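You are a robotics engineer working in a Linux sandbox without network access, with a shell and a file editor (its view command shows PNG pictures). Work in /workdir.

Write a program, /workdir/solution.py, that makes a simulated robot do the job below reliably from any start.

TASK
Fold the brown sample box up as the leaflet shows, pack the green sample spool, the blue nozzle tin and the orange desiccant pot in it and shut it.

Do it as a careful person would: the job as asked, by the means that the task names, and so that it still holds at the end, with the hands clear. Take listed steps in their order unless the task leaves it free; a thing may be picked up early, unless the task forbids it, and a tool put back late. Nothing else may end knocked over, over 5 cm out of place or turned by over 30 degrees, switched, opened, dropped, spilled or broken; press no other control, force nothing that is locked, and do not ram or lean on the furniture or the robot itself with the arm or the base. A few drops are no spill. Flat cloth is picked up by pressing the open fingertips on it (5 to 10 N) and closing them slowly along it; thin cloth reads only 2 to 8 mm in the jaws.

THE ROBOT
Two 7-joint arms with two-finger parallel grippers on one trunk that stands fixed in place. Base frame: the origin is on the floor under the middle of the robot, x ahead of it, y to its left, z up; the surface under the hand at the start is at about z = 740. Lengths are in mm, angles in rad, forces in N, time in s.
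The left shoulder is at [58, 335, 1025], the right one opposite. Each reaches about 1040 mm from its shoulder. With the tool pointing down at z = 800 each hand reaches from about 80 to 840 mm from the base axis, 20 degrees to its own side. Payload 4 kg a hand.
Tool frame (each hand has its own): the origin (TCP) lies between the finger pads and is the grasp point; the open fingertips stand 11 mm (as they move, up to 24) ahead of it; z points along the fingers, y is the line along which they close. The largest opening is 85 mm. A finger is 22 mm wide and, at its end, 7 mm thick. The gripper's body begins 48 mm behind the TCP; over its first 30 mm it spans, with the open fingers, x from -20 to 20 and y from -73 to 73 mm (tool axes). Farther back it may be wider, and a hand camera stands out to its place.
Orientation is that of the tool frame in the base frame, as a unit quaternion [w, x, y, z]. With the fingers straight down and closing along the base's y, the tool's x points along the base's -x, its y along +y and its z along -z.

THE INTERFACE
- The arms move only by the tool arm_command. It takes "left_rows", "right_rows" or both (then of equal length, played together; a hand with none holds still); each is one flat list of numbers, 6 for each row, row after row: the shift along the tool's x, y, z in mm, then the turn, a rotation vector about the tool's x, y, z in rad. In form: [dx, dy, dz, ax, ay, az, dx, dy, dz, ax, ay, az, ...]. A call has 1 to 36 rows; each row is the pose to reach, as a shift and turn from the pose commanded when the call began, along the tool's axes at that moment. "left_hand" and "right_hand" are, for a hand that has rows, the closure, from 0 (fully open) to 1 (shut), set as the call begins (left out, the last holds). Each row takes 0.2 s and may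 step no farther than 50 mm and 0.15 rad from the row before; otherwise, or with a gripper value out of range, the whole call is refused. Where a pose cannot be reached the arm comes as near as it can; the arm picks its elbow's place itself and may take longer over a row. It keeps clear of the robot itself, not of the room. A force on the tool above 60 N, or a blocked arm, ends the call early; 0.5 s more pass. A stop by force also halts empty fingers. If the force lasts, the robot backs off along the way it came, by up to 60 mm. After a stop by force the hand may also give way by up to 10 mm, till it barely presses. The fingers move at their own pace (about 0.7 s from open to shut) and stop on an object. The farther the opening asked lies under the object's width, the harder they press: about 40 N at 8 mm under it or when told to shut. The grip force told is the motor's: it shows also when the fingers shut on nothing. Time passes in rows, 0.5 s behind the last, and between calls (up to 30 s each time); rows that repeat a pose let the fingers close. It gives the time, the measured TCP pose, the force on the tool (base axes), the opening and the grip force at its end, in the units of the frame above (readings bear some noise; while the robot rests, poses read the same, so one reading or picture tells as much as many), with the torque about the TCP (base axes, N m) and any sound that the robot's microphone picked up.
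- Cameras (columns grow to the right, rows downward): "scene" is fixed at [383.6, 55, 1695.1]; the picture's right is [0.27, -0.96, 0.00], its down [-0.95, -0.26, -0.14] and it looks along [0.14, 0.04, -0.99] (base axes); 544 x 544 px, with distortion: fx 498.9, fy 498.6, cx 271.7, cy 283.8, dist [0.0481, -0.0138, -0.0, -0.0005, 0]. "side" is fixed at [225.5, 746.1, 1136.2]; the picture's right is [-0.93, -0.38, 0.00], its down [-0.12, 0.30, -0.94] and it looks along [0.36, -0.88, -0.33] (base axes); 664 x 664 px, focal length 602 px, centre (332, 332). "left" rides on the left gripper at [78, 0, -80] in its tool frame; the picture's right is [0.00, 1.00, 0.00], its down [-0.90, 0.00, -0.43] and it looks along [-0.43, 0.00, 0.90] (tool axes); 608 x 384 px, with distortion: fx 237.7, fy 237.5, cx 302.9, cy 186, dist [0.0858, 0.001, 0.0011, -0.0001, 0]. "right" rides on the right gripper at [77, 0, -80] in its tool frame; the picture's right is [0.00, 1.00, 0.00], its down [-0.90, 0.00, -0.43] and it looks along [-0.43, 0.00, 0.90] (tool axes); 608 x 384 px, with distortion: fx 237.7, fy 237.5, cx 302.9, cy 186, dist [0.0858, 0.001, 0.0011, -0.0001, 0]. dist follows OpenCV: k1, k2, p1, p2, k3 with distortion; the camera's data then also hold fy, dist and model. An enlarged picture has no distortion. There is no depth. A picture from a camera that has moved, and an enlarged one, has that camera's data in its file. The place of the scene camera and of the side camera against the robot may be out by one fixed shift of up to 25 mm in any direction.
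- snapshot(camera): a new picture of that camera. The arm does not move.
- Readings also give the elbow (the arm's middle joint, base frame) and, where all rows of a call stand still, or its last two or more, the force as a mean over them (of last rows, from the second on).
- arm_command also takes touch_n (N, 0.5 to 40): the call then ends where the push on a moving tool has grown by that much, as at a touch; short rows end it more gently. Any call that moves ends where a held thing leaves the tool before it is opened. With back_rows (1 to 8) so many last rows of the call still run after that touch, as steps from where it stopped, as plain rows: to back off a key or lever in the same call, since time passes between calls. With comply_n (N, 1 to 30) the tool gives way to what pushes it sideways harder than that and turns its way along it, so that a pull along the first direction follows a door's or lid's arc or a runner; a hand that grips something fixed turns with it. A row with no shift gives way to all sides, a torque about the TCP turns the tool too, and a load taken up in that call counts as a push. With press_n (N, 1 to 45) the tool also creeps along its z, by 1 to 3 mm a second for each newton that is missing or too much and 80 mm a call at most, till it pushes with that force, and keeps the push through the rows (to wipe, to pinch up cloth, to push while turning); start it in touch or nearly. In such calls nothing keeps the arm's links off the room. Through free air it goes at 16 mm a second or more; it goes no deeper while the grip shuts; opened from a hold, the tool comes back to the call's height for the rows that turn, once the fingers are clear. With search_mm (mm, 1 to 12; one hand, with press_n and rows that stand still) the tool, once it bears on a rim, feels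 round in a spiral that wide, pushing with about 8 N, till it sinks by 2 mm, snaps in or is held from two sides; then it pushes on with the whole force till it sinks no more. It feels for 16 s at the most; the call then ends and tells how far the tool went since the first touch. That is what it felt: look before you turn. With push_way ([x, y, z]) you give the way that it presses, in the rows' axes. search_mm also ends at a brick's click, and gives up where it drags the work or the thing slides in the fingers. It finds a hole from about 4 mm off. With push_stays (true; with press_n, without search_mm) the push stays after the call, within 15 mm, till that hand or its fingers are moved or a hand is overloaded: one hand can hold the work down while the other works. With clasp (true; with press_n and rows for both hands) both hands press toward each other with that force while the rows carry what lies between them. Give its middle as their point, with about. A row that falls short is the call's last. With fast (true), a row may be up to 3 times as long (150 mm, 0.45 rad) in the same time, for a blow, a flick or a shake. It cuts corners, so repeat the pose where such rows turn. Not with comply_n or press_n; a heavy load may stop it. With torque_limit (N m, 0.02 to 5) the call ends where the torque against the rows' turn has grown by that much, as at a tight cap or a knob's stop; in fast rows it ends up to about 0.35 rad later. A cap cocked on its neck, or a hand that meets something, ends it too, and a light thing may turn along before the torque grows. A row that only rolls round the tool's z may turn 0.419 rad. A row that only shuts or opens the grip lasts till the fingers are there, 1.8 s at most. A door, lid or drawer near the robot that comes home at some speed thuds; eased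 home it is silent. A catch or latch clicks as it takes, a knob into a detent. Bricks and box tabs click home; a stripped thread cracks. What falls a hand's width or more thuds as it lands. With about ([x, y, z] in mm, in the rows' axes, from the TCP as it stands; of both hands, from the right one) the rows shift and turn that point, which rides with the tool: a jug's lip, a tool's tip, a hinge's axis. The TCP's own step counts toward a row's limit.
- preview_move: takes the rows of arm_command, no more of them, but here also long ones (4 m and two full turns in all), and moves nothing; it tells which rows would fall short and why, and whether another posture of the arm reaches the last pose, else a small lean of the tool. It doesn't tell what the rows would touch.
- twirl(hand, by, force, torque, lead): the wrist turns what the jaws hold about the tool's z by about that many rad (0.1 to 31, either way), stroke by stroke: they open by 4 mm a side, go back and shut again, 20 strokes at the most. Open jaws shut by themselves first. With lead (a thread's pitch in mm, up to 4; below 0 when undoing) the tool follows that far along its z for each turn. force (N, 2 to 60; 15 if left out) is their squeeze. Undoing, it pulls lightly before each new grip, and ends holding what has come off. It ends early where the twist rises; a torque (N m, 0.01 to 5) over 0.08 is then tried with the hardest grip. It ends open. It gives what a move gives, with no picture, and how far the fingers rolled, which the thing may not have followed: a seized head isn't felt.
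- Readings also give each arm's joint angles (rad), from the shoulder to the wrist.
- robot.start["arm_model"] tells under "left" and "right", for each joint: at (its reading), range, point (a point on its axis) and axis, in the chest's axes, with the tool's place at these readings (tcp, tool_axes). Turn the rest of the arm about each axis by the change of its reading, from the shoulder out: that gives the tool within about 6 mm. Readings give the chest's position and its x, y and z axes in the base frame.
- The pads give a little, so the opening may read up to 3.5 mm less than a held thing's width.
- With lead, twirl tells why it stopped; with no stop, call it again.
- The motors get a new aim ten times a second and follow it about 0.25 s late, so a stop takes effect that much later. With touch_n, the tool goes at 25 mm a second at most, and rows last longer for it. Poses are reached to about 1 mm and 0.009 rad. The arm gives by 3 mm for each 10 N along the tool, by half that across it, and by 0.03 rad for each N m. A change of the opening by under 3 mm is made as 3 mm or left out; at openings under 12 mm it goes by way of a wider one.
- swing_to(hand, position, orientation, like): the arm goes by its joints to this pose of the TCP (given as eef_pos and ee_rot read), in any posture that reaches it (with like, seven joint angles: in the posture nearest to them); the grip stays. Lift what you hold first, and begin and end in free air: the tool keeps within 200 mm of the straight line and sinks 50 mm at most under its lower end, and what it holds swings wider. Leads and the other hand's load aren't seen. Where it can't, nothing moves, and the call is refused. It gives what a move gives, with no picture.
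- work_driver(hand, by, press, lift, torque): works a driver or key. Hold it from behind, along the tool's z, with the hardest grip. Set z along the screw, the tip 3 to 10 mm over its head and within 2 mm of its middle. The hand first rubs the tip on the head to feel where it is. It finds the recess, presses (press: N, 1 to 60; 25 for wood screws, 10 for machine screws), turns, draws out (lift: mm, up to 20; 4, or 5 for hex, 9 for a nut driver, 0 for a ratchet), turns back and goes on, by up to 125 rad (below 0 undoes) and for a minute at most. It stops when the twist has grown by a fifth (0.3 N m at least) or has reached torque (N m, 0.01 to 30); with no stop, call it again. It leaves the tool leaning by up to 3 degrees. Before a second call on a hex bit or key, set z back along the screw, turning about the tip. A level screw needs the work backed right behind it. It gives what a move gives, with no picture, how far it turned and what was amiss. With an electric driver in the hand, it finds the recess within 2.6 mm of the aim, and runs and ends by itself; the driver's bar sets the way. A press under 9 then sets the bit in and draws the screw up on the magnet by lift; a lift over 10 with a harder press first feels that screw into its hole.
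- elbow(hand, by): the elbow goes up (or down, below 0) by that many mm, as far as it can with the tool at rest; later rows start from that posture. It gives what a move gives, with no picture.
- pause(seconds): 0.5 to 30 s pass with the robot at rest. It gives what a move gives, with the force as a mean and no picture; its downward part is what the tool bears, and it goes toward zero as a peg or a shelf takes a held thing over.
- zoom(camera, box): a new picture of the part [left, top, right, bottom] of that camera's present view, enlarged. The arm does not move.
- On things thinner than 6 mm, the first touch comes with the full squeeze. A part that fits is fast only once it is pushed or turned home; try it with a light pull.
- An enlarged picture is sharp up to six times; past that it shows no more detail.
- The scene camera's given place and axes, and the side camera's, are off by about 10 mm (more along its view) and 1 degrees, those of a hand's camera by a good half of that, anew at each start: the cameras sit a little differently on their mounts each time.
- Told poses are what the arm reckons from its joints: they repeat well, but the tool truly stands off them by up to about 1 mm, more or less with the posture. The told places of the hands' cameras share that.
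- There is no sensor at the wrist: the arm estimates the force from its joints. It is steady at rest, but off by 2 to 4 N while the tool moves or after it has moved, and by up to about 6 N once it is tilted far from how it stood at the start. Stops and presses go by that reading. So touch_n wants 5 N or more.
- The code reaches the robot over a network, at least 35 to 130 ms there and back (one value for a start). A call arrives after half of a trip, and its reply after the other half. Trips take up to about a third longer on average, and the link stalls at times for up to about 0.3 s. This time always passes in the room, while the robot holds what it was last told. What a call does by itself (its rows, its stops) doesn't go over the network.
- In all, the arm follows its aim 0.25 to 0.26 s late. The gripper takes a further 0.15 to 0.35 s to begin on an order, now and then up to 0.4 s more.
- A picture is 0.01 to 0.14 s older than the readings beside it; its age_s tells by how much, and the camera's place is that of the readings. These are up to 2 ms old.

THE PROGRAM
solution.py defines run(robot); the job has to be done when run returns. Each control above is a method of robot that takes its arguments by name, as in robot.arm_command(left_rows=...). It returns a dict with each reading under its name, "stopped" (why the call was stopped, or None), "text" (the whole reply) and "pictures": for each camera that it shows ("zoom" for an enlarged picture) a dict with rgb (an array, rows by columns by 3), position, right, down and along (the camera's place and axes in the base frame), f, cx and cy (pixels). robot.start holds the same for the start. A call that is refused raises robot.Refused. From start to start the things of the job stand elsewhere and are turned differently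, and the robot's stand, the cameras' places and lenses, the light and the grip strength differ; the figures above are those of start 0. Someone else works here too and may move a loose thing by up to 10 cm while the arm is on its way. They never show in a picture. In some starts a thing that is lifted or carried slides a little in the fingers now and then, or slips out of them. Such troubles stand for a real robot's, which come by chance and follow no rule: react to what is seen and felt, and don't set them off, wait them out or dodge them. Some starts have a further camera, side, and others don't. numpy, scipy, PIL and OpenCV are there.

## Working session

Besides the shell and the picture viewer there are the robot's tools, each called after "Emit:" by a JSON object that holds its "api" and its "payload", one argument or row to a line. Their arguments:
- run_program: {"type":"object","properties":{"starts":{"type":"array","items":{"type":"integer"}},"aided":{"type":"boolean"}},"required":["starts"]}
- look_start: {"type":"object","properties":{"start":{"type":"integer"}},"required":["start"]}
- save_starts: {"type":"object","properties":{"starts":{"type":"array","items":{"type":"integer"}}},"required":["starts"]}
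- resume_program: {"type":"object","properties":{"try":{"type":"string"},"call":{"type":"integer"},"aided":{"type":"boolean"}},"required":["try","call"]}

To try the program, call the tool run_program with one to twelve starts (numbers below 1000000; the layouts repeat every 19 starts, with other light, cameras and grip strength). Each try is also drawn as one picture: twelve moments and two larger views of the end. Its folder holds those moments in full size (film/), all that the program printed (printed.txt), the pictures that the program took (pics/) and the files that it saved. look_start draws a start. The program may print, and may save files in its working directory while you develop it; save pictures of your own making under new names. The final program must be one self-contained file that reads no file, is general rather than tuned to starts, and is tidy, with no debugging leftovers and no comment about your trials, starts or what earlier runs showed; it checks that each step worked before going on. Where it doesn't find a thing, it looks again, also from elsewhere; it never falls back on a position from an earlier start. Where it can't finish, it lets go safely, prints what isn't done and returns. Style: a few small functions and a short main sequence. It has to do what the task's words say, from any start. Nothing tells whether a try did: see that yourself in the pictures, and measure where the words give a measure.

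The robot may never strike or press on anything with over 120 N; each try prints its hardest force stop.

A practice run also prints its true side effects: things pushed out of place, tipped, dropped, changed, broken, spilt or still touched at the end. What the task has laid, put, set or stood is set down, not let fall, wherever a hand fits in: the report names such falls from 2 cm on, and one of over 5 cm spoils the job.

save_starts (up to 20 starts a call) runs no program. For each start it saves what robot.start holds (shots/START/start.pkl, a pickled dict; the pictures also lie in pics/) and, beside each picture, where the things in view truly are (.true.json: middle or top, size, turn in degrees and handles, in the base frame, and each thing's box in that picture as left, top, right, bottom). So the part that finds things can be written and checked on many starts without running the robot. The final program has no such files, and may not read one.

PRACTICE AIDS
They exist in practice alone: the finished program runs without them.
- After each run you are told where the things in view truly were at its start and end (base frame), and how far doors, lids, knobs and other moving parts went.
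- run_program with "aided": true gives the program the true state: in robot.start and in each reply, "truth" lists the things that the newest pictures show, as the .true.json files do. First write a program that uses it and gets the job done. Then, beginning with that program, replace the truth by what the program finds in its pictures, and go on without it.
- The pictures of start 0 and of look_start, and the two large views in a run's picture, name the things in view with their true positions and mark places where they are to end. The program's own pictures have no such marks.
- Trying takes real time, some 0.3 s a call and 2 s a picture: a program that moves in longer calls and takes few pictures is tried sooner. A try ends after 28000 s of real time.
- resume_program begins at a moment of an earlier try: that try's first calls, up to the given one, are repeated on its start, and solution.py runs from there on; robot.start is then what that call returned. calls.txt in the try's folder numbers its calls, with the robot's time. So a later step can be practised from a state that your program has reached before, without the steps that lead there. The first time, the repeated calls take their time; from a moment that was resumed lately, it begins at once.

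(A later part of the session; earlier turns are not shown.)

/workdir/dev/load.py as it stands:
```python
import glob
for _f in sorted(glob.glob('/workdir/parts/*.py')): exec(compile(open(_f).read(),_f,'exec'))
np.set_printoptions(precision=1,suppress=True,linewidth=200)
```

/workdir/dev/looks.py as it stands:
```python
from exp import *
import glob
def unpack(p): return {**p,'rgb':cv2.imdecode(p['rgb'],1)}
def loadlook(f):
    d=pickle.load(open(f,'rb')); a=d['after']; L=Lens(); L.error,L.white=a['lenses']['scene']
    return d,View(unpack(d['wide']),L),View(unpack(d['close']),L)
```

```bash
cd /workdir && cat parts/a_geom.py && cat parts/b_arms.py
```

```text
"""Folds the sample box, packs it and shuts it.

Lengths are in mm, angles in degrees, and heights count from the table top.  The box
frame has its origin in the middle of the box's floor, x to the right, y toward the lid.
A pose is [x, y, z, heading, lean x, lean y]: the tip of the shut fingers, the side
that the hand's camera is on, and the way that the hand leans over from upright.
"""
import contextlib
import copy
import itertools
import re
from collections import namedtuple

import cv2
import numpy as np
from scipy.optimize import least_squares
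from scipy.spatial.transform import Rotation

HANDS = ('left', 'right')
TABLE = 740.
TIP = 24.           # the shut fingertips stand this far ahead of the TCP
FINGER = 11.        # half the width of a finger


class Trouble(Exception):
    """A step did not go as planned."""


# ---------------------------------------------------------------- geometry

def sin(angle):
    return np.sin(np.radians(angle))


def cos(angle):
    return np.cos(np.radians(angle))


def wrap(angle):
    return (angle + 180) % 360 - 180


def bearing(vector):
    return np.degrees(np.arctan2(vector[..., 1], vector[..., 0]))


def unit(angle):
    return np.array([cos(angle), sin(angle)])


def spin(points, angle):
    """Points turned about the upright axis."""
    points = np.array(points, float)
    points[..., :2] = points[..., :2] @ np.array([unit(angle), unit(angle + 90)])
    return points


def tool_axes(poses):
    """The tool's axes, as columns, for one pose or many."""
    heading, lean_x, lean_y = np.radians(np.asarray(poses, float)[..., 3:]).T
    zero = 0 * heading
    lean = Rotation.from_rotvec(np.transpose([-lean_y, lean_x, zero]))
    return (lean * Rotation.from_rotvec(np.transpose([zero, zero, heading]))).as_matrix() * [1, -1, -1]


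def raised(pose, height):
    return np.r_[pose[:2], max(pose[2], height), pose[3:]]


def refine(path, step=45., turn=8.):
    """The path cut into pieces no longer than step and turn, without its first pose."""
    pieces = []
    for a, b in zip(path[:-1], path[1:]):
        d = b - a
        n = int(max(np.linalg.norm(d[:3]) / step, (abs(d[3]) + np.linalg.norm(d[4:])) / turn)) + 1
        pieces.append(np.linspace(a, b, n + 1)[1:])
    return np.concatenate(pieces)


class Frame:
    """A place and a heading on the table."""

    def __init__(self, x, y, yaw):
        self.origin, self.yaw = np.array([x, y, 0.]), yaw

    def world(self, points):
        return self.origin + spin(points, self.yaw)

    def local(self, points):
        return spin(np.asarray(points) - self.origin, -self.yaw)

    def part(self, x, y, yaw):
        """The frame that stands at x, y and yaw in this one."""
        return Frame(*self.world([x, y, 0])[:2], self.yaw + yaw)

    def near(self, other, mm):
        """Whether no part of the box would lie much farther apart than this in the two frames."""
        return np.linalg.norm(self.origin - other.origin) + 2 * abs(wrap(self.yaw - other.yaw)) < mm

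    def pose(self, point, heading, lean=(0, 0)):
        return np.r_[self.world(point), self.yaw + heading, spin(lean, self.yaw)]
# ---------------------------------------------------------------- the arms

SHOULDER = {'left': np.array([58., 335., 285.]), 'right': np.array([58., -335., 285.])}
PARK = {'left': np.array([350., 400., 170.]), 'right': np.array([350., -400., 170.])}
UPPER_ARM, FOREARM, WRIST = 420.8, 314.3, 333.5
TRAVEL = 95.        # the fingertips cross the work at this height
# Balls that cover a hand: place in the tool's axes, from the fingertips, radius, and shift along y as it opens.
HAND = np.array([[x, y * side, -z, radius, share * side] for side in (-1, 1) for x, y, z, radius, share in
                 [(-5, 3, 7, 7, .5), (5, 3, 7, 7, .5), (0, 3, 22, 11, .5), (0, 8, 38, 13, .5), (0, 24, 52, 18, .4),
                  (0, 46, 76, 21, .1), (56, 25, 162, 23, 0)]]
                + [[0, 0, -80, 30, 0], [-36, 0, -116, 24, 0], [80, 0, -108, 24, 0], [52, 0, -130, 14, 0]]
                + [[0, 0, -z, 40, 0] for z in range(115, 270, 30)] + [[0, 0, -300, 46, 0], [0, 0, -WRIST, 50, 0]])
RADII = np.r_[HAND[:, 3], [52, 56, 60, 60, 60, 60, 64, 64]]


def outreach(hand, poses):
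    """From the shoulder to the wrist."""
    return poses[..., :3] - WRIST * tool_axes(poses)[..., 2] - SHOULDER[hand]


def twist(hand, poses):
    """How far the wrist is turned from the middle of its range."""
    return poses[..., 3] - bearing(outreach(hand, poses))


def unwound(hand, path):
    """The path, with the whole turns that keep the wrist nearest to the middle of its range."""
    path = np.array(path, float)
    path[..., 3] -= 360 * np.round(np.mean(twist(hand, path)) / 360)
    return path


def arm_balls(hand, poses, opening=0.):
    """The middles of the balls that cover the hand and its arm, at each pose."""
    out = outreach(hand, poses)
    span = np.linalg.norm(out, axis=1, keepdims=True)
    along = out / span
    side = np.cross([0, 0, 1], along)
    side /= np.linalg.norm(side, axis=1, keepdims=True)
    foot = np.minimum((UPPER_ARM ** 2 - FOREARM ** 2 + span ** 2) / (2 * span), UPPER_ARM)
    swivel = -0.07 * twist(hand, poses)[:, None] - SHOULDER[hand][1] / 48
    elbow = along * foot + np.sqrt(UPPER_ARM ** 2 - foot ** 2) * (
        cos(swivel) * np.cross(along, side) + sin(swivel) * side)
    arm = [out + (elbow - out) * t for t in np.arange(1, 8) / 7] + [elbow * 0.75]
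    places = HAND[:, :3] + np.outer(HAND[:, 4], [0, opening, 0])
    fingers = poses[:, None, :3] + np.einsum('nij,mj->nmi', tool_axes(poses), places)
    return np.concatenate([fingers, SHOULDER[hand] + np.stack(arm, 1)], 1)


def gap(balls, others, radii):
    """The least room between an arm's balls and other balls."""
    a, b = balls.reshape(-1, 3), others.reshape(-1, 3)
    squares = (a * a).sum(1)[:, None] + (b * b).sum(1) - 2 * a @ b.T
    return (np.sqrt(abs(squares)) - np.resize(RADII, len(a))[:, None] - np.resize(radii, len(b))).min()


def compliance(hand, pose):
    """The matrix that tells by how many mm the fingertips give for each newton."""
    out = outreach(hand, pose)
    span = np.linalg.norm(out)
    give = span / 850 * np.outer([0.39, 0, 1], [0.39, 0, 1]) + np.diag([0.74, span / 620, 0])
    return spin(spin(give, bearing(out)).T, bearing(out))


def pressing(hand, pose, force):
    """The aim that makes fingertips at this pose push with this force."""
    return pose + np.r_[compliance(hand, pose) @ force, 0, 0, 0]


def parked(hand, pose):
    """The pose at the side from which the hand comes to this one, and to which it returns."""
    return np.r_[PARK[hand], bearing(PARK[hand] - SHOULDER[hand]) + 0.85 * twist(hand, pose), 0, 0]


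def way_in(hand, pose, height=TRAVEL):
    return [raised(parked(hand, pose), height), raised(pose, height), pose]


class Arms:
    """Moves the hands through poses and keeps the latest readings."""

    def __init__(self, robot):
        self.robot, self.reading, self.clicks, self.aim = robot, robot.start, 0, {}
        for hand, sense in zip(HANDS, (-1, 1)):
            wrist = np.degrees(self.reading[hand + '_joint angles'][6])
            self.aim[hand] = np.array([0, 0, 0, sense * wrist, 0, 0])
            self.aim[hand] = self.pose(hand)

    def pose(self, hand):
        """Where the hand is measured to be."""
        axes = Rotation.from_quat(np.roll(self.reading[hand + '_ee_rot'], -1)).as_matrix()
        tip = self.reading[hand + '_eef_pos'] + TIP * axes[:, 2] - [0, 0, TABLE]
        lean = np.degrees(np.arccos(np.clip(-axes[2, 2], -1, 1))) * unit(bearing(-axes[:, 2]))
        upright = tool_axes([0, 0, 0, 0, *lean]).T @ axes[:, 0]
        near = self.aim[hand][3]
        return np.r_[tip, near + wrap(-bearing(upright) - near), lean]

    def give(self, hand):
        """How far the hand is pushed off its aim: a measure of the force on it."""
        return (self.pose(hand) - self.aim[hand])[:3]

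    def opening(self, hand):
        return self.reading[hand + '_gripper_width']

    def call(self, control, **arguments):
        try:
            self.reading = getattr(self.robot, control)(**arguments)
        except self.robot.Refused as refusal:
            raise Trouble(refusal) from None
        self.clicks += ''.join(re.findall('heard:.*', self.reading['text'])).count('click')
        return self.reading

    def rows(self, hand, poses):
        start, axes = tool_axes(self.aim[hand]), tool_axes(poses)
        shift = poses[:, :3] - TIP * axes[..., 2] - (self.aim[hand][:3] - TIP * start[:, 2])
        return np.c_[shift @ start, Rotation.from_matrix(start.T @ axes).as_rotvec()].ravel().tolist()

    def move(self, paths, openings=None, step=45., carrying=False, **options):
        """Runs each hand through its poses, all in the same calls."""
        paths = {h: refine(np.vstack([self.aim[h], p]), step) for h, p in paths.items()}
        count = max(map(len, paths.values()))
        paths = {h: np.vstack([p] + [p[-1]] * (count - len(p))) for h, p in paths.items()}
        grips = {h + '_hand': 1 - mm / 85 for h, mm in (openings or {}).items()}
        while count:
            turned = np.max([abs(p[:, 3:] - self.aim[h][3:]).sum(1) for h, p in paths.items()], 0)
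            n = min(36, count, *np.flatnonzero(turned > 165))
            rows = {h + '_rows': self.rows(h, p[:n]) for h, p in paths.items()}
            self.call('arm_command', **rows, **grips, **options)
            self.aim.update({h: p[n - 1] for h, p in paths.items()})
            stop = self.reading['stopped'] or ''
            short = re.search(r'(\w+) hand out of reach.*?row (\d+)', self.reading['text'])
            if short and not stop:
                self.aim.update({h: p[int(short[2]) - 1] for h, p in paths.items()}, **{short[1]: self.pose(short[1])})
                raise Trouble('a pose is out of reach')
            if stop:
                self.aim.update({h: self.pose(h) for h in paths})
                if carrying or 'left the tool' not in stop:
                    raise Trouble(stop)
                done = int(re.search(r'row (\d+)', stop)[1]) - 1
                return self.move({h: p[done:] for h, p in paths.items()}, openings, step, **options)
            paths, count = {h: p[n:] for h, p in paths.items()}, count - n

    def grip(self, hand, opening):
        self.move({hand: [self.aim[hand]] * 2}, {hand: opening})

    def wait(self, seconds):
        self.call('pause', seconds=seconds)

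    def away(self, hand):
        return np.linalg.norm(self.aim[hand][:2] - PARK[hand][:2]) > 5

    def park(self, *hands, height=TRAVEL):
        """Lifts the hands and takes them to the sides, one after the other; one that is hindered tries again later."""
        for hand in filter(self.away, hands * 3):
            with contextlib.suppress(Trouble):
                self.move({hand: way_in(hand, self.aim[hand], height)[1::-1]})
        if any(map(self.away, hands)):
            raise Trouble('a hand cannot get clear')

    def can_follow(self, *plans):
        """Whether the robot finds that parked hands, coming in one after the other, reach all of their plans."""
        ways = [refine(np.array([self.aim[plan.hand], *way_in(plan.hand, plan.path[0], plan.height)]), 400, 60) for plan in plans]
        count, rows = sum(map(len, ways)), {}
        for index, (plan, way) in enumerate(zip(plans, ways)):
            way = np.vstack([self.aim[plan.hand]] * sum(map(len, ways[:index])) + [way] + [way[-1]] * 36)[:count]
            steps = np.linspace(0, len(plan.path) - 1, min(36 - count, 16)).round().astype(int) * (plan is plans[-1])
            rows[plan.hand + '_rows'] = self.rows(plan.hand, np.vstack([way, plan.path[steps]]))
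        return 'short by' not in self.robot.preview_move(**rows)['text']

    def enter(self, hand, pose, opening=0., height=TRAVEL):
        """Brings a parked hand to above the pose."""
        self.move({hand: way_in(hand, pose, height)[:2]}, {hand: opening})


def strain(hand, path, obstacles):
    """How awkward the path is for this arm; infinite where it can't be done."""
    wrists = outreach(hand, path)
    span = np.linalg.norm(wrists, axis=1)
    room = gap(arm_balls(hand, path), obstacles[:, :3], obstacles[:, 3])
    if span.max() > 715 or span.min() < 280 or room < 0 or path[:, 0].min() < 200:
        return np.inf
    return (max(0, span.max() - 660) ** 2 / 150 + max(0, 12 - room) + np.linalg.norm(path[:, 4:], axis=1).max() / 3
            + (abs(twist(hand, path)).max() / 120) ** 4 + span.max() / 200 + max(0, 200 - wrists[:, 0].min()) ** 2 / 200)


Plan = namedtuple('Plan', 'cost hand choice path height balls')


def ranked(options, obstacles, height=TRAVEL):
    """Plans for either hand from options, (cost, choice, path), the easiest first."""
    plans = []
    for (cost, choice, path), hand in itertools.product(options, HANDS):
        path = unwound(hand, path)
        cost += strain(hand, path, obstacles)
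        if np.isfinite(cost):
            sweep = [refine(np.array(way_in(hand, path[0], height)), 45, 30), refine(np.vstack([path[0], path]), 40, 10)]
            plans.append(Plan(cost, hand, choice, path, height, arm_balls(hand, np.vstack(sweep))))
    if not plans:
        raise Trouble('no hand can get there')
    return sorted(plans, key=lambda plan: plan.cost)


def best_pair(workers, holders, mismatch, least):
    """The working and holding hand that go best together with more than the least room: cost, room and both plans."""
    best = np.inf, 0, None, None
    for work in workers:
        for hold in holders:
            if work.cost + hold.cost >= best[0]:
                break
            cost = work.cost + hold.cost + mismatch(work.choice, hold.path[0])
            if hold.hand != work.hand and cost < best[0]:
                room = gap(work.balls, arm_balls(hold.hand, hold.path), RADII)
                cost += max(0, 35 - room) ** 2 / 40 if room > least else np.inf
                if cost < best[0]:
                    best = cost, room, work, hold
    return best
```

```bash
cd /workdir && cat parts/d_steps.py
```

```text
# ---------------------------------------------------------------- folding the tray

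FLOOR = 2.5         # the height at which fingertips bear on flat card
BEAR = 15.          # N with which a finger bears on an edge, so that friction lifts it
SET = 6.            # s for which a crease is held overbent, so that it stays


def chain_end(lengths, bends, short=0.):
    """Where the outer face of a chain of bent panels ends, less short: (out from the crease, up)."""
    slopes = np.cumsum(bends)
    lengths = np.r_[lengths[:-1], lengths[-1] - short]
    return np.array([lengths @ cos(slopes) + 1.5 * sin(slopes[-1]),
                     lengths @ sin(slopes) + 1.5 - 1.5 * cos(slopes[-1])])


def push(slope, along, across):
    """A force toward the crease along a panel at this slope, and across it the way it folds."""
    return across * unit(slope + 90) - along * unit(slope)


def holder_options(box, spots):
    """Ways to press on the card, at one or more points each; the hand leans only along its narrow side."""
    for spot, heading, lean in itertools.product(spots, range(0, 360, 45), (0, -10, 10, -20, 20)):
        points = np.atleast_2d(spot) + [0, 0, FINGER * abs(sin(lean))]
        yield 0., None, [box.pose(point, heading, lean * unit(heading)) for point in points]


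class Team:
    """A step in which one hand holds the card down, and answers each push, while the other works on it.

    Making a team plans the step.  Its bends are those at which the creases should rest afterward.
    """
    height, weight, openings = TRAVEL, 28., (0, 0)      # of the way in; N of the hold; of worker and holder

    def __init__(self, scene, options, holds):
        self.scene, self.arms = scene, scene.arms
        workers, holders = (ranked(ways, scene.obstacles(), self.height) for ways in (options, holds))
        least = 6
        while True:
            self.cost, room, work, hold = best_pair(workers, holders, self.mismatch, least)
            if not work:
                raise Trouble('no room for both hands')
            if scene.allows(hold, work):
                break
            unfit = next((plan for plan in (work, hold) if not scene.allows(plan)), None)
            workers, holders = ([plan for plan in plans if plan is not unfit] for plans in (workers, holders))
            least = least if unfit else room + 5
        self.hand, self.choice, self.path = work.hand, work.choice, work.path
        self.holder, (self.spot, *self.later) = hold.hand, hold.path

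    def mismatch(self, choice, hold):
        return 0.

    def holding(self, force=(0, 0, 0)):
        return pressing(self.holder, self.spot, [-force[0], -force[1], -self.weight])

    def begin(self):
        self.arms.enter(self.holder, self.spot, self.openings[1], self.height)
        self.arms.move({self.holder: [raised(self.spot, 60)]})
        self.scene.confirm()
        self.arms.move({self.holder: [raised(self.spot, 12), self.spot, self.holding()]})
        self.arms.enter(self.hand, self.path[0], self.openings[0], self.height)

    def stroke(self, steps, opening=None):
        """Runs the working hand through (pose, force)."""
        turns = lambda pose: 360 * np.round((self.path[0][3] - pose[3]) / 360)
        work = [pressing(self.hand, pose + [0, 0, 0, turns(pose), 0, 0], force) for pose, force in steps]
        self.arms.move({self.hand: work, self.holder: [self.holding(force) for _, force in steps]},
                       None if opening is None else {self.hand: opening})

    def glide(self, poses, opening=None):
        self.stroke([(pose, np.zeros(3)) for pose in poses], opening)

    def end(self):
        """Lets go, and leaves by the way that the hands came."""
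        for hand, opening in zip((self.hand, self.holder), self.openings):
            if self.arms.opening(hand) < opening - 5:
                self.arms.grip(hand, opening)
        with contextlib.suppress(Trouble):
            if self.arms.away(self.hand):
                self.arms.move({self.hand: [raised(pose, self.height) for pose in (self.arms.aim[self.hand], self.path[0])]})
            self.arms.park(self.hand, height=self.height)
        if self.arms.aim[self.holder][2] < self.spot[2]:
            self.arms.move({self.holder: [self.spot]})
        self.arms.park(self.holder, self.hand, height=self.height)

    def done(self):
        return all(abs(self.scene.bends[name] - bend) < 18 for name, bend in self.bends.items())


def at_crease(crease, choice, place, force=(0, 0), tilt=0.):
    """The pose and force for shut fingers whose inner lower edge is at place, (out, up) from the crease."""
    spot, heading, lean = choice[0], choice[1], np.add(choice[2], [tilt, 0])
    axes = tool_axes([0, 0, 0, heading, *lean])
    tip = [place[0], spot, place[1] + 7 * abs(axes[2, 1])] + FINGER * axes[:, 0] * np.sign(axes[0, 0])
    return crease.pose(tip, heading, lean), spin([force[0], 0, force[1]], crease.yaw)


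class Fold(Team):
    """Folds a chain of panels about a crease whose frame has x pointing out along the flat card."""
    shares, slope, grip, force = [1], 60, 7, 8

    def __init__(self, scene, crease, spots, holds):
        self.crease, self.length = crease, sum(self.lengths)
        reach = [(self.length + 7, 0), (self.length / 2, self.length / 2), chain_end(self.lengths, self.shapes[-1], 8)]
        usable = [spot for spot in spots if not scene.brink(crease.world([self.length, spot, 0]))]
        choices = itertools.product(usable, (0, 180), itertools.product((0, -8), (0, -12, 12, -22, 22)))
        options = [(abs(choice[0]) / 25 - choice[2][0] / 2, choice, [at_crease(crease, choice, place)[0] for place in reach])
                   for choice in choices]
        super().__init__(scene, options, holder_options(scene.box, [(*hold, FLOOR) for hold in holds]))

    def mismatch(self, choice, hold):
        return abs(self.crease.local(hold[:3])[1] - choice[0]) / 12

    def trace(self, points):
        self.stroke([at_crease(self.crease, self.choice, *point) for point in points])

    def feel_edge(self, force):
        """Bears on the flat panel's edge and sets the crease by where that is."""
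        start, edge = self.length + 7, (self.length, 0)
        self.trace([((start, 10),), ((start, 0), (0, -5))])
        for _ in range(3):
            self.trace([(edge, (-force, -5))] * 2)
            miss = (self.arms.pose(self.hand) - at_crease(self.crease, self.choice, edge)[0])[:2] @ unit(self.crease.yaw)
            self.crease = self.crease.part(miss, 0, 0)
            if abs(miss) < 2:
                return
        raise Trouble('no edge where the panel should end')

    def lift(self):
        """Lifts the edge by friction, far enough to leave it standing off the table."""
        for force in (BEAR, BEAR + 3, BEAR + 6):
            self.feel_edge(force)
            points = [(chain_end(self.lengths, np.multiply(self.shares, s)), push(s, force, min(s / 6 - 2, 3)))
                      for s in np.arange(0, self.slope + 1, 5)]
            self.trace(points[:7])
            held = np.linalg.norm(self.arms.give(self.hand)) > 4
            if held:
                self.trace(points[7:])
                self.arms.wait(2)
            (out, up), far = points[-1 if held else 6][0], self.length + 7
            self.trace([((out + 10, up + 2),), ((far, up * 0.7),), ((far, 1),)])
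            if held:
                return
        raise Trouble('the edge slips off the fingers')

    def bend(self):
        """Pushes the panels through their shapes, reaching past the edge, and holds the last."""
        points = []
        for bends in self.shapes:
            slope = sum(bends)
            place = chain_end(self.lengths, bends, self.grip * (slope >= 90)) - [0, self.grip * (slope < 90)]
            points.append((np.maximum(place, [-np.inf, 1]), push(slope, 4 * max(0, cos(slope)), 4)))
        self.trace(points + [(points[-1][0], push(slope, 0, self.force))])
        self.arms.wait(SET)
        self.trace([(place,) for place, _ in points[:len(points) // 4:-1]])

    def work(self):
        if sum(max(0, self.scene.bends.get(name, 0)) for name in self.bends) < 40:
            self.lift()
        else:
            self.trace([((self.length + 7, 1),)])
        self.bend()


class Side(Fold):
    lengths, grip, force, shapes = [41.3], 8, 10, np.linspace([20], [153], 12)

    def __init__(self, scene, side):
        sign, self.bends = SIDES[side], {f'{side} side': 88, f'{side} front ear': -24, f'{side} back ear': -24}
        super().__init__(scene, scene.box.part(91.5 * sign, 0, 90 - 90 * sign), (0, -30, 30),
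                         [(-55 * sign, y) for y in (-30, 0, 30)])


class Ears(Team):
    """Swings in the two ears of a side, and sets that side upright again."""

    def __init__(self, scene, side):
        self.box, self.sign = scene.box, SIDES[side]
        self.bends = {f'{side} front ear': 86, f'{side} back ear': 86}
        leans = [(0, 0)] + [lean * unit(way) for lean in (10, 20) for way in range(0, 360, 45)]
        options = [(0., choice, [pose for end in (-1, 1) for pose in self.sweep(choice, end)[::2]])
                   for choice in itertools.product(range(0, 360, 45), leans)]
        super().__init__(scene, options, holder_options(self.box, [(-50 * self.sign, y, FLOOR) for y in (-25, 0, 25)]))

    def touching(self, choice, point, way):
        """The pose of shut fingers beside an upright panel that passes through the point and faces this way."""
        axes, (point, out) = tool_axes([0, 0, 0, choice[0], *choice[1]]), np.array([point, [*unit(way), 0]]) * [self.sign, 1, 1]
        return self.box.pose(point + out * (1.5 + abs(out @ axes[:, :2]) @ [FINGER, 9] + 25 * max(0, out @ axes[:, 2])), *choice)

    def sweep(self, choice, end):
        """Poses that swing an ear round; the fingers roll toward its root, so as not to drag the side in."""
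        return [self.touching(choice, [*[92.5, 65.7 * end] + np.interp(angle, [10, 90], [43, 28]) * unit(end * (angle + 90)), 12],
                              end * angle) for angle in np.linspace(-55, 152, 15)]

    def work(self):
        for end in (-1, 1):
            poses = self.sweep(self.choice, end)
            self.glide([raised(poses[0], 62)] + poses)
            self.arms.wait(SET)
            self.glide(poses[:7:-1] + [raised(poses[8], 62)])
        self.glide([self.touching(self.choice, [x, 0, z], 0) for x, z in ((110, 62), (110, 26), *[(88, 26)] * 3, (110, 26))])


class Front(Fold):
    """Raises the front wall with its top and the inner wall."""
    lengths, shares, slope, grip, force = [41.1, 6.8, 38.1], (0, 0.7, 0.3), 65, 16, 4
    shapes = [(0, 15, 3), (0, 24, 6), (8, 32, 10), (20, 38, 13), (35, 40, 13), (50, 40, 13), (70, 36, 12), (92, 32, 8)]
    bends = {'front wall': 49, 'wall top': 24, 'inner wall': 7}

    def __init__(self, scene):
        super().__init__(scene, scene.box.part(0, -69, -90), (0, -20, 20), [(x, 45) for x in (-30, 0, 30)])

    def work(self):
        super().work()
        self.trace([((60, 50),)])


def drawback(opening):
    """How far the open fingertips stand behind the shut ones."""
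    return 57 * (cos(5.9) - np.sqrt(1 - (opening / 114 - sin(5.9)) ** 2))


def straddling(crease, choice, place, opening, lean):
    """The pose of open jaws, leaning outward, whose inner pad ends at place, (out, up) from the crease."""
    spot, heading, aside = choice
    out, up = place + opening / 2 * unit(-lean) - drawback(opening) * unit(90 - lean)
    return crease.pose([out, spot, up], heading, (lean, aside))


class Lock(Team):
    """One hand rolls the inner wall over the ears and pinches it; the other then presses its tabs home."""
    height, openings, bends = 110., (44, 0), {'front wall': 90, 'wall top': 84, 'inner wall': 96}
    # Bends of the three creases and the hand's lean, for each opening of the jaws.
    stages = [[((30, 24, 7), 10), ((49, 24, 7), 14), ((70, 30, 15), 20), ((86, 30, 18), 25), ((86, 36, 30), 25),
               ((87, 45, 45), 25)], [((90, 55, 55), 25)], [((90, 65, 63), 22)], [((90, 74, 68), 12)], [((90, 82, 71), 2)]]

    def __init__(self, scene):
        self.crease = scene.box.part(0, -69, -90)
        options = [(0., choice, [self.rolling(choice, *shape)[0] for stage in self.stages for shape in stage])
                   for choice in itertools.product((-35, 35), (-90, 90), (0, -10, 10))]
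        super().__init__(scene, options, holder_options(scene.box, [[(x / 2, 45, FLOOR), (x, -64, 44)] for x in (-72, 72)]))

    def rolling(self, choice, bends, lean):
        """The pose, force and opening that hold the panels in this shape."""
        place = chain_end(Front.lengths, bends, 8) + 7 * np.clip((180 - lean - sum(bends)) / 15, 0, 1) * unit(-lean)
        opening = 44 if sum(bends) < 180 else (1.5 - place[0]) / cos(lean)
        return straddling(self.crease, choice, place, opening, lean), [0, 0, 3 * min(0, cos(sum(bends)))], opening

    def pinch(self, opening, pull=0.):
        """Moves the jaws on the doubled wall, low down, while the hand pulls it outward."""
        width = self.arms.opening(self.hand)
        pose = straddling(self.crease, self.choice, np.array([1.5 - width, 6]), width, 0)
        self.stroke([(pose, spin([pull, 0, 0], self.crease.yaw))] * 4, opening)

    def work(self):
        self.arms.clicks = 0
        for stage in self.stages:
            steps = [self.rolling(self.choice, *shape) for shape in stage]
            self.stroke([step[:2] for step in steps + steps[-1:] * 2], steps[-1][2])
        self.pinch(29)
        for _ in range(8):
            self.pinch(0, 14)
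            if self.arms.opening(self.hand) < 12.5:
                break
            self.pinch(self.arms.opening(self.hand) + 4, 14)
        self.pinch(0)
        floor, self.spot = self.spot, self.later[0]
        self.arms.move({self.holder: [floor, raised(floor, 62), raised(self.spot, 62), self.spot, self.holding()]})
        for _ in range(4):
            self.pinch(15)
            if self.arms.clicks >= 2:
                return
            self.pinch(0)
        self.pinch(70)
        raise Trouble('the tabs do not click')

    def done(self):
        return self.arms.clicks >= 2 or super().done()


# ---------------------------------------------------------------- folding the lid

class Wing(Fold):
    lengths, shapes = [31], np.linspace([20], [168], 13)

    def __init__(self, scene, side):
        sign, self.bends = SIDES[side], {f'{side} wing': 101}
        super().__init__(scene, scene.box.part(86.8 * sign, 187, 90 - 90 * sign), (0, -12, 12),
                         [(-48 * sign, y) for y in (160, 187, 210)])


class Flap(Fold):
    """Bends the flap only so far that it springs against the front wall, which keeps the lid shut."""
    lengths, shapes, bends = [32.4], np.linspace([20], [95], 13), {'flap': 59}

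    def __init__(self, scene):
        super().__init__(scene, scene.box.part(0, 238, 90), (0, -40, 40), [(x, 135) for x in (-50, 0, 50)])


BACK = 41.2         # the back wall's height


class Back(Team):
    """One hand holds a side wall; the other swings the back wall up by a wing, which keeps the lid straight."""
    height, weight, openings, bends = 185., 0., (30, 24), {'back wall': 40}

    def __init__(self, scene):
        self.crease = scene.box.part(0, 69, 90)
        options = [(0., choice, [self.on_wing(choice, bend) for bend in (0, 45, 90)])
                   for choice in itertools.product((-85.5, 85.5), (0, 180))]
        holds = [(0., None, [scene.box.pose([x, -28, 24], heading, (0, -lean))])
                 for x, heading, lean in itertools.product((-91.5, 91.5), (-90, 90), (20, 35))]
        super().__init__(scene, options, holds)

    def on_wing(self, choice, bend, off=0.):
        """The pose of jaws on a wing when the back wall stands at this angle, or drawn off it."""
        spot, heading = choice
        lean = 42 - 0.8 * bend
        out, up = chain_end([BACK + 62], [bend]) + 18 * unit(bend + 90) + off * unit(90 - lean)
        return self.crease.pose([out, spot, up], heading, (lean, 0))

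    def work(self):
        swing = lambda bends: [self.on_wing(self.choice, bend) for bend in bends]
        self.arms.grip(self.holder, 0)
        self.glide(swing([0]))
        self.glide(swing([0] * 4), 0)
        self.glide(swing(range(0, 91, 6)))
        self.arms.wait(SET)
        self.glide(swing(range(90, 50, -6)))
        self.glide(swing([54] * 4), 30)
        self.glide([self.on_wing(self.choice, 54, 40)])


class Shut(Team):
    """One hand rolls the lid over; the other backs the front wall, then tucks the flap in."""
    height, weight, bends = 185., 0., {'back wall': 87, 'lid': 92, 'flap': 89}
    # Bends of the back wall and the lid, how far from its crease the lid is pushed, the hand's lean and its push.
    roll = [(16, 0, 145, 45, 0), (20, 0, 104, 45, 0), (40, 0, 104, 45, 0), (55, 4, 100, 45, 0), (70, 8, 100, 40, 0),
            (72, 8, 36, 35, 0), (80, 9, 36, 28, 1), (90, 12, 36, 20, 2), (90, 25, 36, 15, 4), (90, 40, 36, 10, 4),
            (90, 52, 36, 8, 4), (89, 66, 36, 8, 4)]
    # The way of the finger that tucks the flap in, (out, up) from the front wall's foot, and its push.
    tuck = [((16, 36), 0), ((16, 74), 0), ((7, 74), 0), ((1, 60), 2), ((-5, 50), 4), ((-10, 46), 5)]

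    def __init__(self, scene):
        self.crease, self.front = scene.box.part(0, 69, 90), scene.box.part(0, -69, -90)
        options = [(0., choice, [self.closing(choice, *self.roll[i])[0] for i in (0, 3, 5, 7, -1)])
                   for choice in itertools.product([0], [0], [(0, 0), (0, -10), (0, 10)])]
        tuck = [at_crease(self.front, (0, 0, (0, 0)), place)[0] for place, _ in self.tuck]
        super().__init__(scene, options, [(0., None, [at_crease(self.front, (0, 0, (20, 0)), (3, 28))[0]] + tuck)])

    def closing(self, choice, wall, lid, reach, tilt, force):
        return at_crease(self.crease, choice, chain_end([BACK, reach], [wall, lid]), push(wall + lid, 0, force), tilt)

    def close(self, *shapes):
        self.stroke([self.closing(self.choice, *shape) for shape in shapes])

    def work(self):
        self.close(*self.roll)
        way = [pressing(self.holder, pose, spin([-force, 0, 0], self.front.yaw))
               for pose, (_, force) in zip(self.later, self.tuck)]
        self.arms.move({self.holder: way})
        stop, self.spot = self.spot, way[-1]
        self.close((88, 78, 36, 0, 9), (88, 86, 36, 0, 12), (88, 86, 36, 0, 12))
        self.arms.move({self.holder: [self.later[3], self.later[0], stop]})
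        self.spot, self.height = stop, TRAVEL
        self.close((90, 60, 40, 8, 0), (90, 78, 100, 8, 0), (90, 88, 100, 8, 2), *[(90, 90, 102, 8, 3)] * 3)
```

```bash
cd /workdir && cat dev/tracer.py dev/hov.py dev/brief.sh; ls runs | tail -30
```

```text
"""Runs the real program with logging against the truth (when aided)."""
import load
from exp import *
import time,traceback,json
N=[0]; LAST={}
def tb():
    b=TRUE.get('brown sample box'); return b and Frame(*b['centre'][:2],b['yaw'])
NAMES={'lid flap':'flap','left lid wing':'left wing','right lid wing':'right wing'}
def true_bends(): return {NAMES.get(n,n):t['now'] for n,t in TRUE.items() if 'now' in t}
class Robot:
    def __init__(s,r): s.r=r; s.start=r.start; s.Refused=r.Refused; take(r.start); s.clock=0; s.n=0
    def __getattr__(s,name):
        def f(**k):
            r=getattr(s.r,name)(**k); s.n+=1; LAST['new']=take(r) if name in('snapshot','zoom') else {}; s.clock=r.get('clock',s.clock)
            if name in('snapshot','zoom'): c='zoom' if name=='zoom' else k['camera']; LAST[c]=r['pictures'][c]; LAST[c+'_new']=LAST['new']
            if name=='preview_move' and 'short by' in r['text']: log('   preview',len(k),LAST.get('room'),re.findall('.*short by.*',r['text'])[0][:150])
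            h=re.findall('heard:.*',r['text'])
            if r.get('stopped') or h or ('short by' in r['text'] and name!='preview_move'): log(f"   t{s.clock:.0f} #{s.n}",(r.get('stopped') or '')[:70],*h,*[x[:120] for x in re.findall('.*short by.*',r['text'])])
            return r
        return f
def pack(p): return {**p,'rgb':cv2.imencode('.png',p['rgb'])[1]}
def state(S): return dict(box=np.r_[S.box.origin[:2],S.box.yaw],bends=dict(S.bends),top=S.top,items={n:np.r_[f.origin[:2],f.yaw] for n,f in S.items.items()},lenses={c:(l.error.copy(),l.white) for c,l in S.lenses.items()},aim={h:a.copy() for h,a in S.arms.aim.items()})
def install():
    look=Scene.look
    def look2(S,aims={}):
        before=state(S); t=time.time()
        try: look(S,aims)
        finally:
            R=S.arms.robot; T=tb(); B=true_bends(); new=set(LAST.get('scene_new',{}))|set(LAST.get('zoom_new',{})); new={NAMES.get(n,n) for n in new}
            pickle.dump(dict(before=before,after=state(S),aims=aims,wide=pack(LAST['scene']),close=pack(LAST['zoom']),true=dict(TRUE),new=new),open(f'look{R.n:03d}.pkl','wb'))
            d=lambda f,g:np.r_[g.local(f.origin)[:2],wrap(f.yaw-g.yaw)]
            msg=f'  look t{R.clock:.0f} #{R.n} box {np.r_[S.box.origin[:2],S.box.yaw]}'
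            if T: msg+=f' err {d(S.box,T)} '+' '.join(f"{short(n)}={B[n]:.0f}"+(f'~{S.bends[n]:.0f}' if n in aims else '') for n in B if n in aims or (abs(B[n])>1.5 and abs(B[n]-LAST.get('B',{}).get(n,0))>4))
            else: msg+=' '+' '.join(f'{short(n)}~{S.bends[n]:.0f}' for n in aims)
            LAST['B']=B
            for n in ITEMS:
                f=S.items.get(n); t=TRUE.get(n)
                if not f: msg+=f' NO {n[-4:]}'
                elif t and np.linalg.norm(f.origin[:2]-t['centre'][:2])>5: msg+=f" {n[-4:]} off {f.origin[:2]-t['centre'][:2]}"
                if t and t.get('tilt',0)>10: msg+=f" {n[-4:]} tilt {t['tilt']}"
            log(msg)
    Scene.look=look2
    att=load.attempt
    def att2(S,step):
        log(type(step).__name__,getattr(step,'name',''),step.hand,f'{step.cost:.0f}',step.choice if step.choice is not None else '',*(['room',LAST['room'][0]] if isinstance(step,Team) else []))
        ok=att(S,step)
        if not ok: log('  NOT DONE')
        if isinstance(step,Pack) and tb() and step.name in TRUE: log('   at',tb().local(np.array(TRUE[step.name]['centre'])-[0,0,740]))
        if isinstance(step,Shut) and tb(): log('   END',{short(n):(round(t['now']),round(t['centre'][2]-740)) for n,t in TRUE.items() if 'now' in t and short(n) in ('flap','top','iw','LLW','RLW')})
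        return ok
    load.attempt=att2
    fi=load.find_item
    def fi2(view,item,lk,middle,stray):
        f=fi(view,item,lk,middle,stray)
        if stray<20:
            n=[n for n in ITEMS if ITEMS[n] is item][0]; t=TRUE.get(n)
            log('   hover',f and (round(f.score,2),f.origin[:2]-middle[:2]),t and f and f.origin[:2]-t['centre'][:2])
        return f
    load.find_item=fi2
    bp=load.best_pair
    def bp2(*a):
        r=bp(*a); LAST['room']=r[2] and (round(r[1]),r[2].hand,r[2].path[0].round(),r[3].path[0].round()); return r
    load.best_pair=bp2
    load.print=lambda *a:log('  !',*a)
def traced(robot):
    install()
    try: load.run(Robot(robot))
    except Exception: log(traceback.format_exc())
def restore(robot,run,n):
    """The scene as it was after look n of that run."""
    install(); d=pickle.load(open(glob.glob(f'/workdir/runs/{run}*/look{n:03d}.pkl')[0],'rb'))['after']
    robot.start=dict(robot.pause(seconds=0.5)); R=Robot(robot); R.n=n+1; A=Arms(R); A.aim=d['aim']; S=Scene(A)
    S.box=Frame(*d['box']); S.bends=d['bends']; S.top=d['top']; S.items={n:Frame(*v) for n,v in d['items'].items()}
    for c,(e,w) in d['lenses'].items(): S.lenses[c].error,S.lenses[c].white=e,w
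    return S

def spyglass(S,names,point=(0,-66,30),size=120,cam='side'):
    """Logs true bends after every stroke."""
    R=S.arms.robot; stroke=Team.stroke
    def lk(tag=''):
        new=view(R.r,S.box.world(point),size,cam); B=true_bends(); R.n+=1
        log(f'    t{R.clock:.0f}',tag,' '.join(f"{short(n)}={B[n]:.0f}"+('' if n in {NAMES.get(k,k) for k in new} else '?') for n in names if n in B),*[f'{h[0]} {spin(S.arms.give(h),-S.box.yaw)} w{S.arms.opening(h):.1f}/{S.arms.reading[h+"_gripper_force"]:.0f}N' for h in HANDS if S.arms.opening(h)>2 or not getattr(S,'brief',0)])
    def st(T,*a,**k): stroke(T,*a,**k); lk()
    Team.stroke=st; return lk
from looks import *
import json
def hover(run,name):
    """the last hand picture of the pack step of that item"""
    d=pickle.load(open(sorted(glob.glob(f'/workdir/runs/{run}/look*.pkl'))[0],'rb'))
    out=[]
    for f in sorted(glob.glob(f'/workdir/runs/{run}/pics/*.json'))[12:]:
        h=f[:-5].split('_')[-1]
        if h in HANDS:
            p=json.load(open(f)); p={k:(np.array(v) if isinstance(v,list) else v) for k,v in p.items()}
            c=np.r_[d['true'][name]['centre'][:2],0]
            if np.linalg.norm(p['position'][:2]-c[:2])<130 and p['position'][2]<950:
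                p['rgb']=cv2.imread(f[:-4]+'png')[...,::-1]; L=Lens(); L.error,L.white=d['after']['lenses'][h]; out.append((View(p,L),c))
    return out
if __name__=='__main__':
    ims=[]
    for run in ['083_start1']+[f'085_start{k}' for k in (0,2,3,4,6,7)]:
        v,c=hover(run,'orange desiccant pot')[-1]; it=ITEMS['orange desiccant pot']
        f,s=match(v,it.near,[it.shape],c,14,[0]); print(run,round(s,2),f.origin[:2]-c[:2],v.tones[tuple(v.pixels(c+[0,12,28]).astype(int)[::-1])].round(2).tolist())
        mid=np.r_[v.shadow(c+[0,0,28]),0]
        pl,_=v.plan(it.near,mid,60); li,_=v.plan(lambda a,b,c:c,mid,60); wa,_=v.plan(lambda a,b,c:a,mid,60)
        u=v.pixels(c+[0,0,28]).astype(int); crop=v.picture['rgb'][u[1]-60:u[1]+60,u[0]-60:u[0]+60,::-1]
        g=lambda a:cv2.resize(np.uint8(np.clip(a,0,1)*255)[...,None].repeat(3,2),(220,220),interpolation=0)
        ims.append(np.vstack([cv2.resize(crop,(220,220)),g(pl),g(li/1.5+1)]))
    cv2.imwrite('/tmp/a.png',np.hstack(ims))
#!/bin/bash
# only what is out of the ordinary
n=${1:-$(ls /workdir/runs | sort | tail -1 | cut -d_ -f1)}
for d in /workdir/runs/${n}_*; do echo "== $(basename $d)"; awk '/^[A-Z]/{step=$0; shown=0} /NOT DONE|!|stopped|Traceback|Error|END|short by/&&!/preview/{if(!shown){print step; shown=1}; if(/NOT DONE/)print last; else print substr($0,1,190)} /look/{last=$0}' $d/log.txt; done; date
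071_start24
072_start1
073_start1
073_start24
074_start24
075_start24
076_start24
077_start1
078_start1
079_start1
080_start1
081_start1
082_start1
083_start1
083_start24
084_start1
085_start0
085_start2
085_start3
085_start4
085_start6
085_start7
086_start1
087_start3
088_start10
088_start11
088_start12
088_start13
088_start8
088_start9
```

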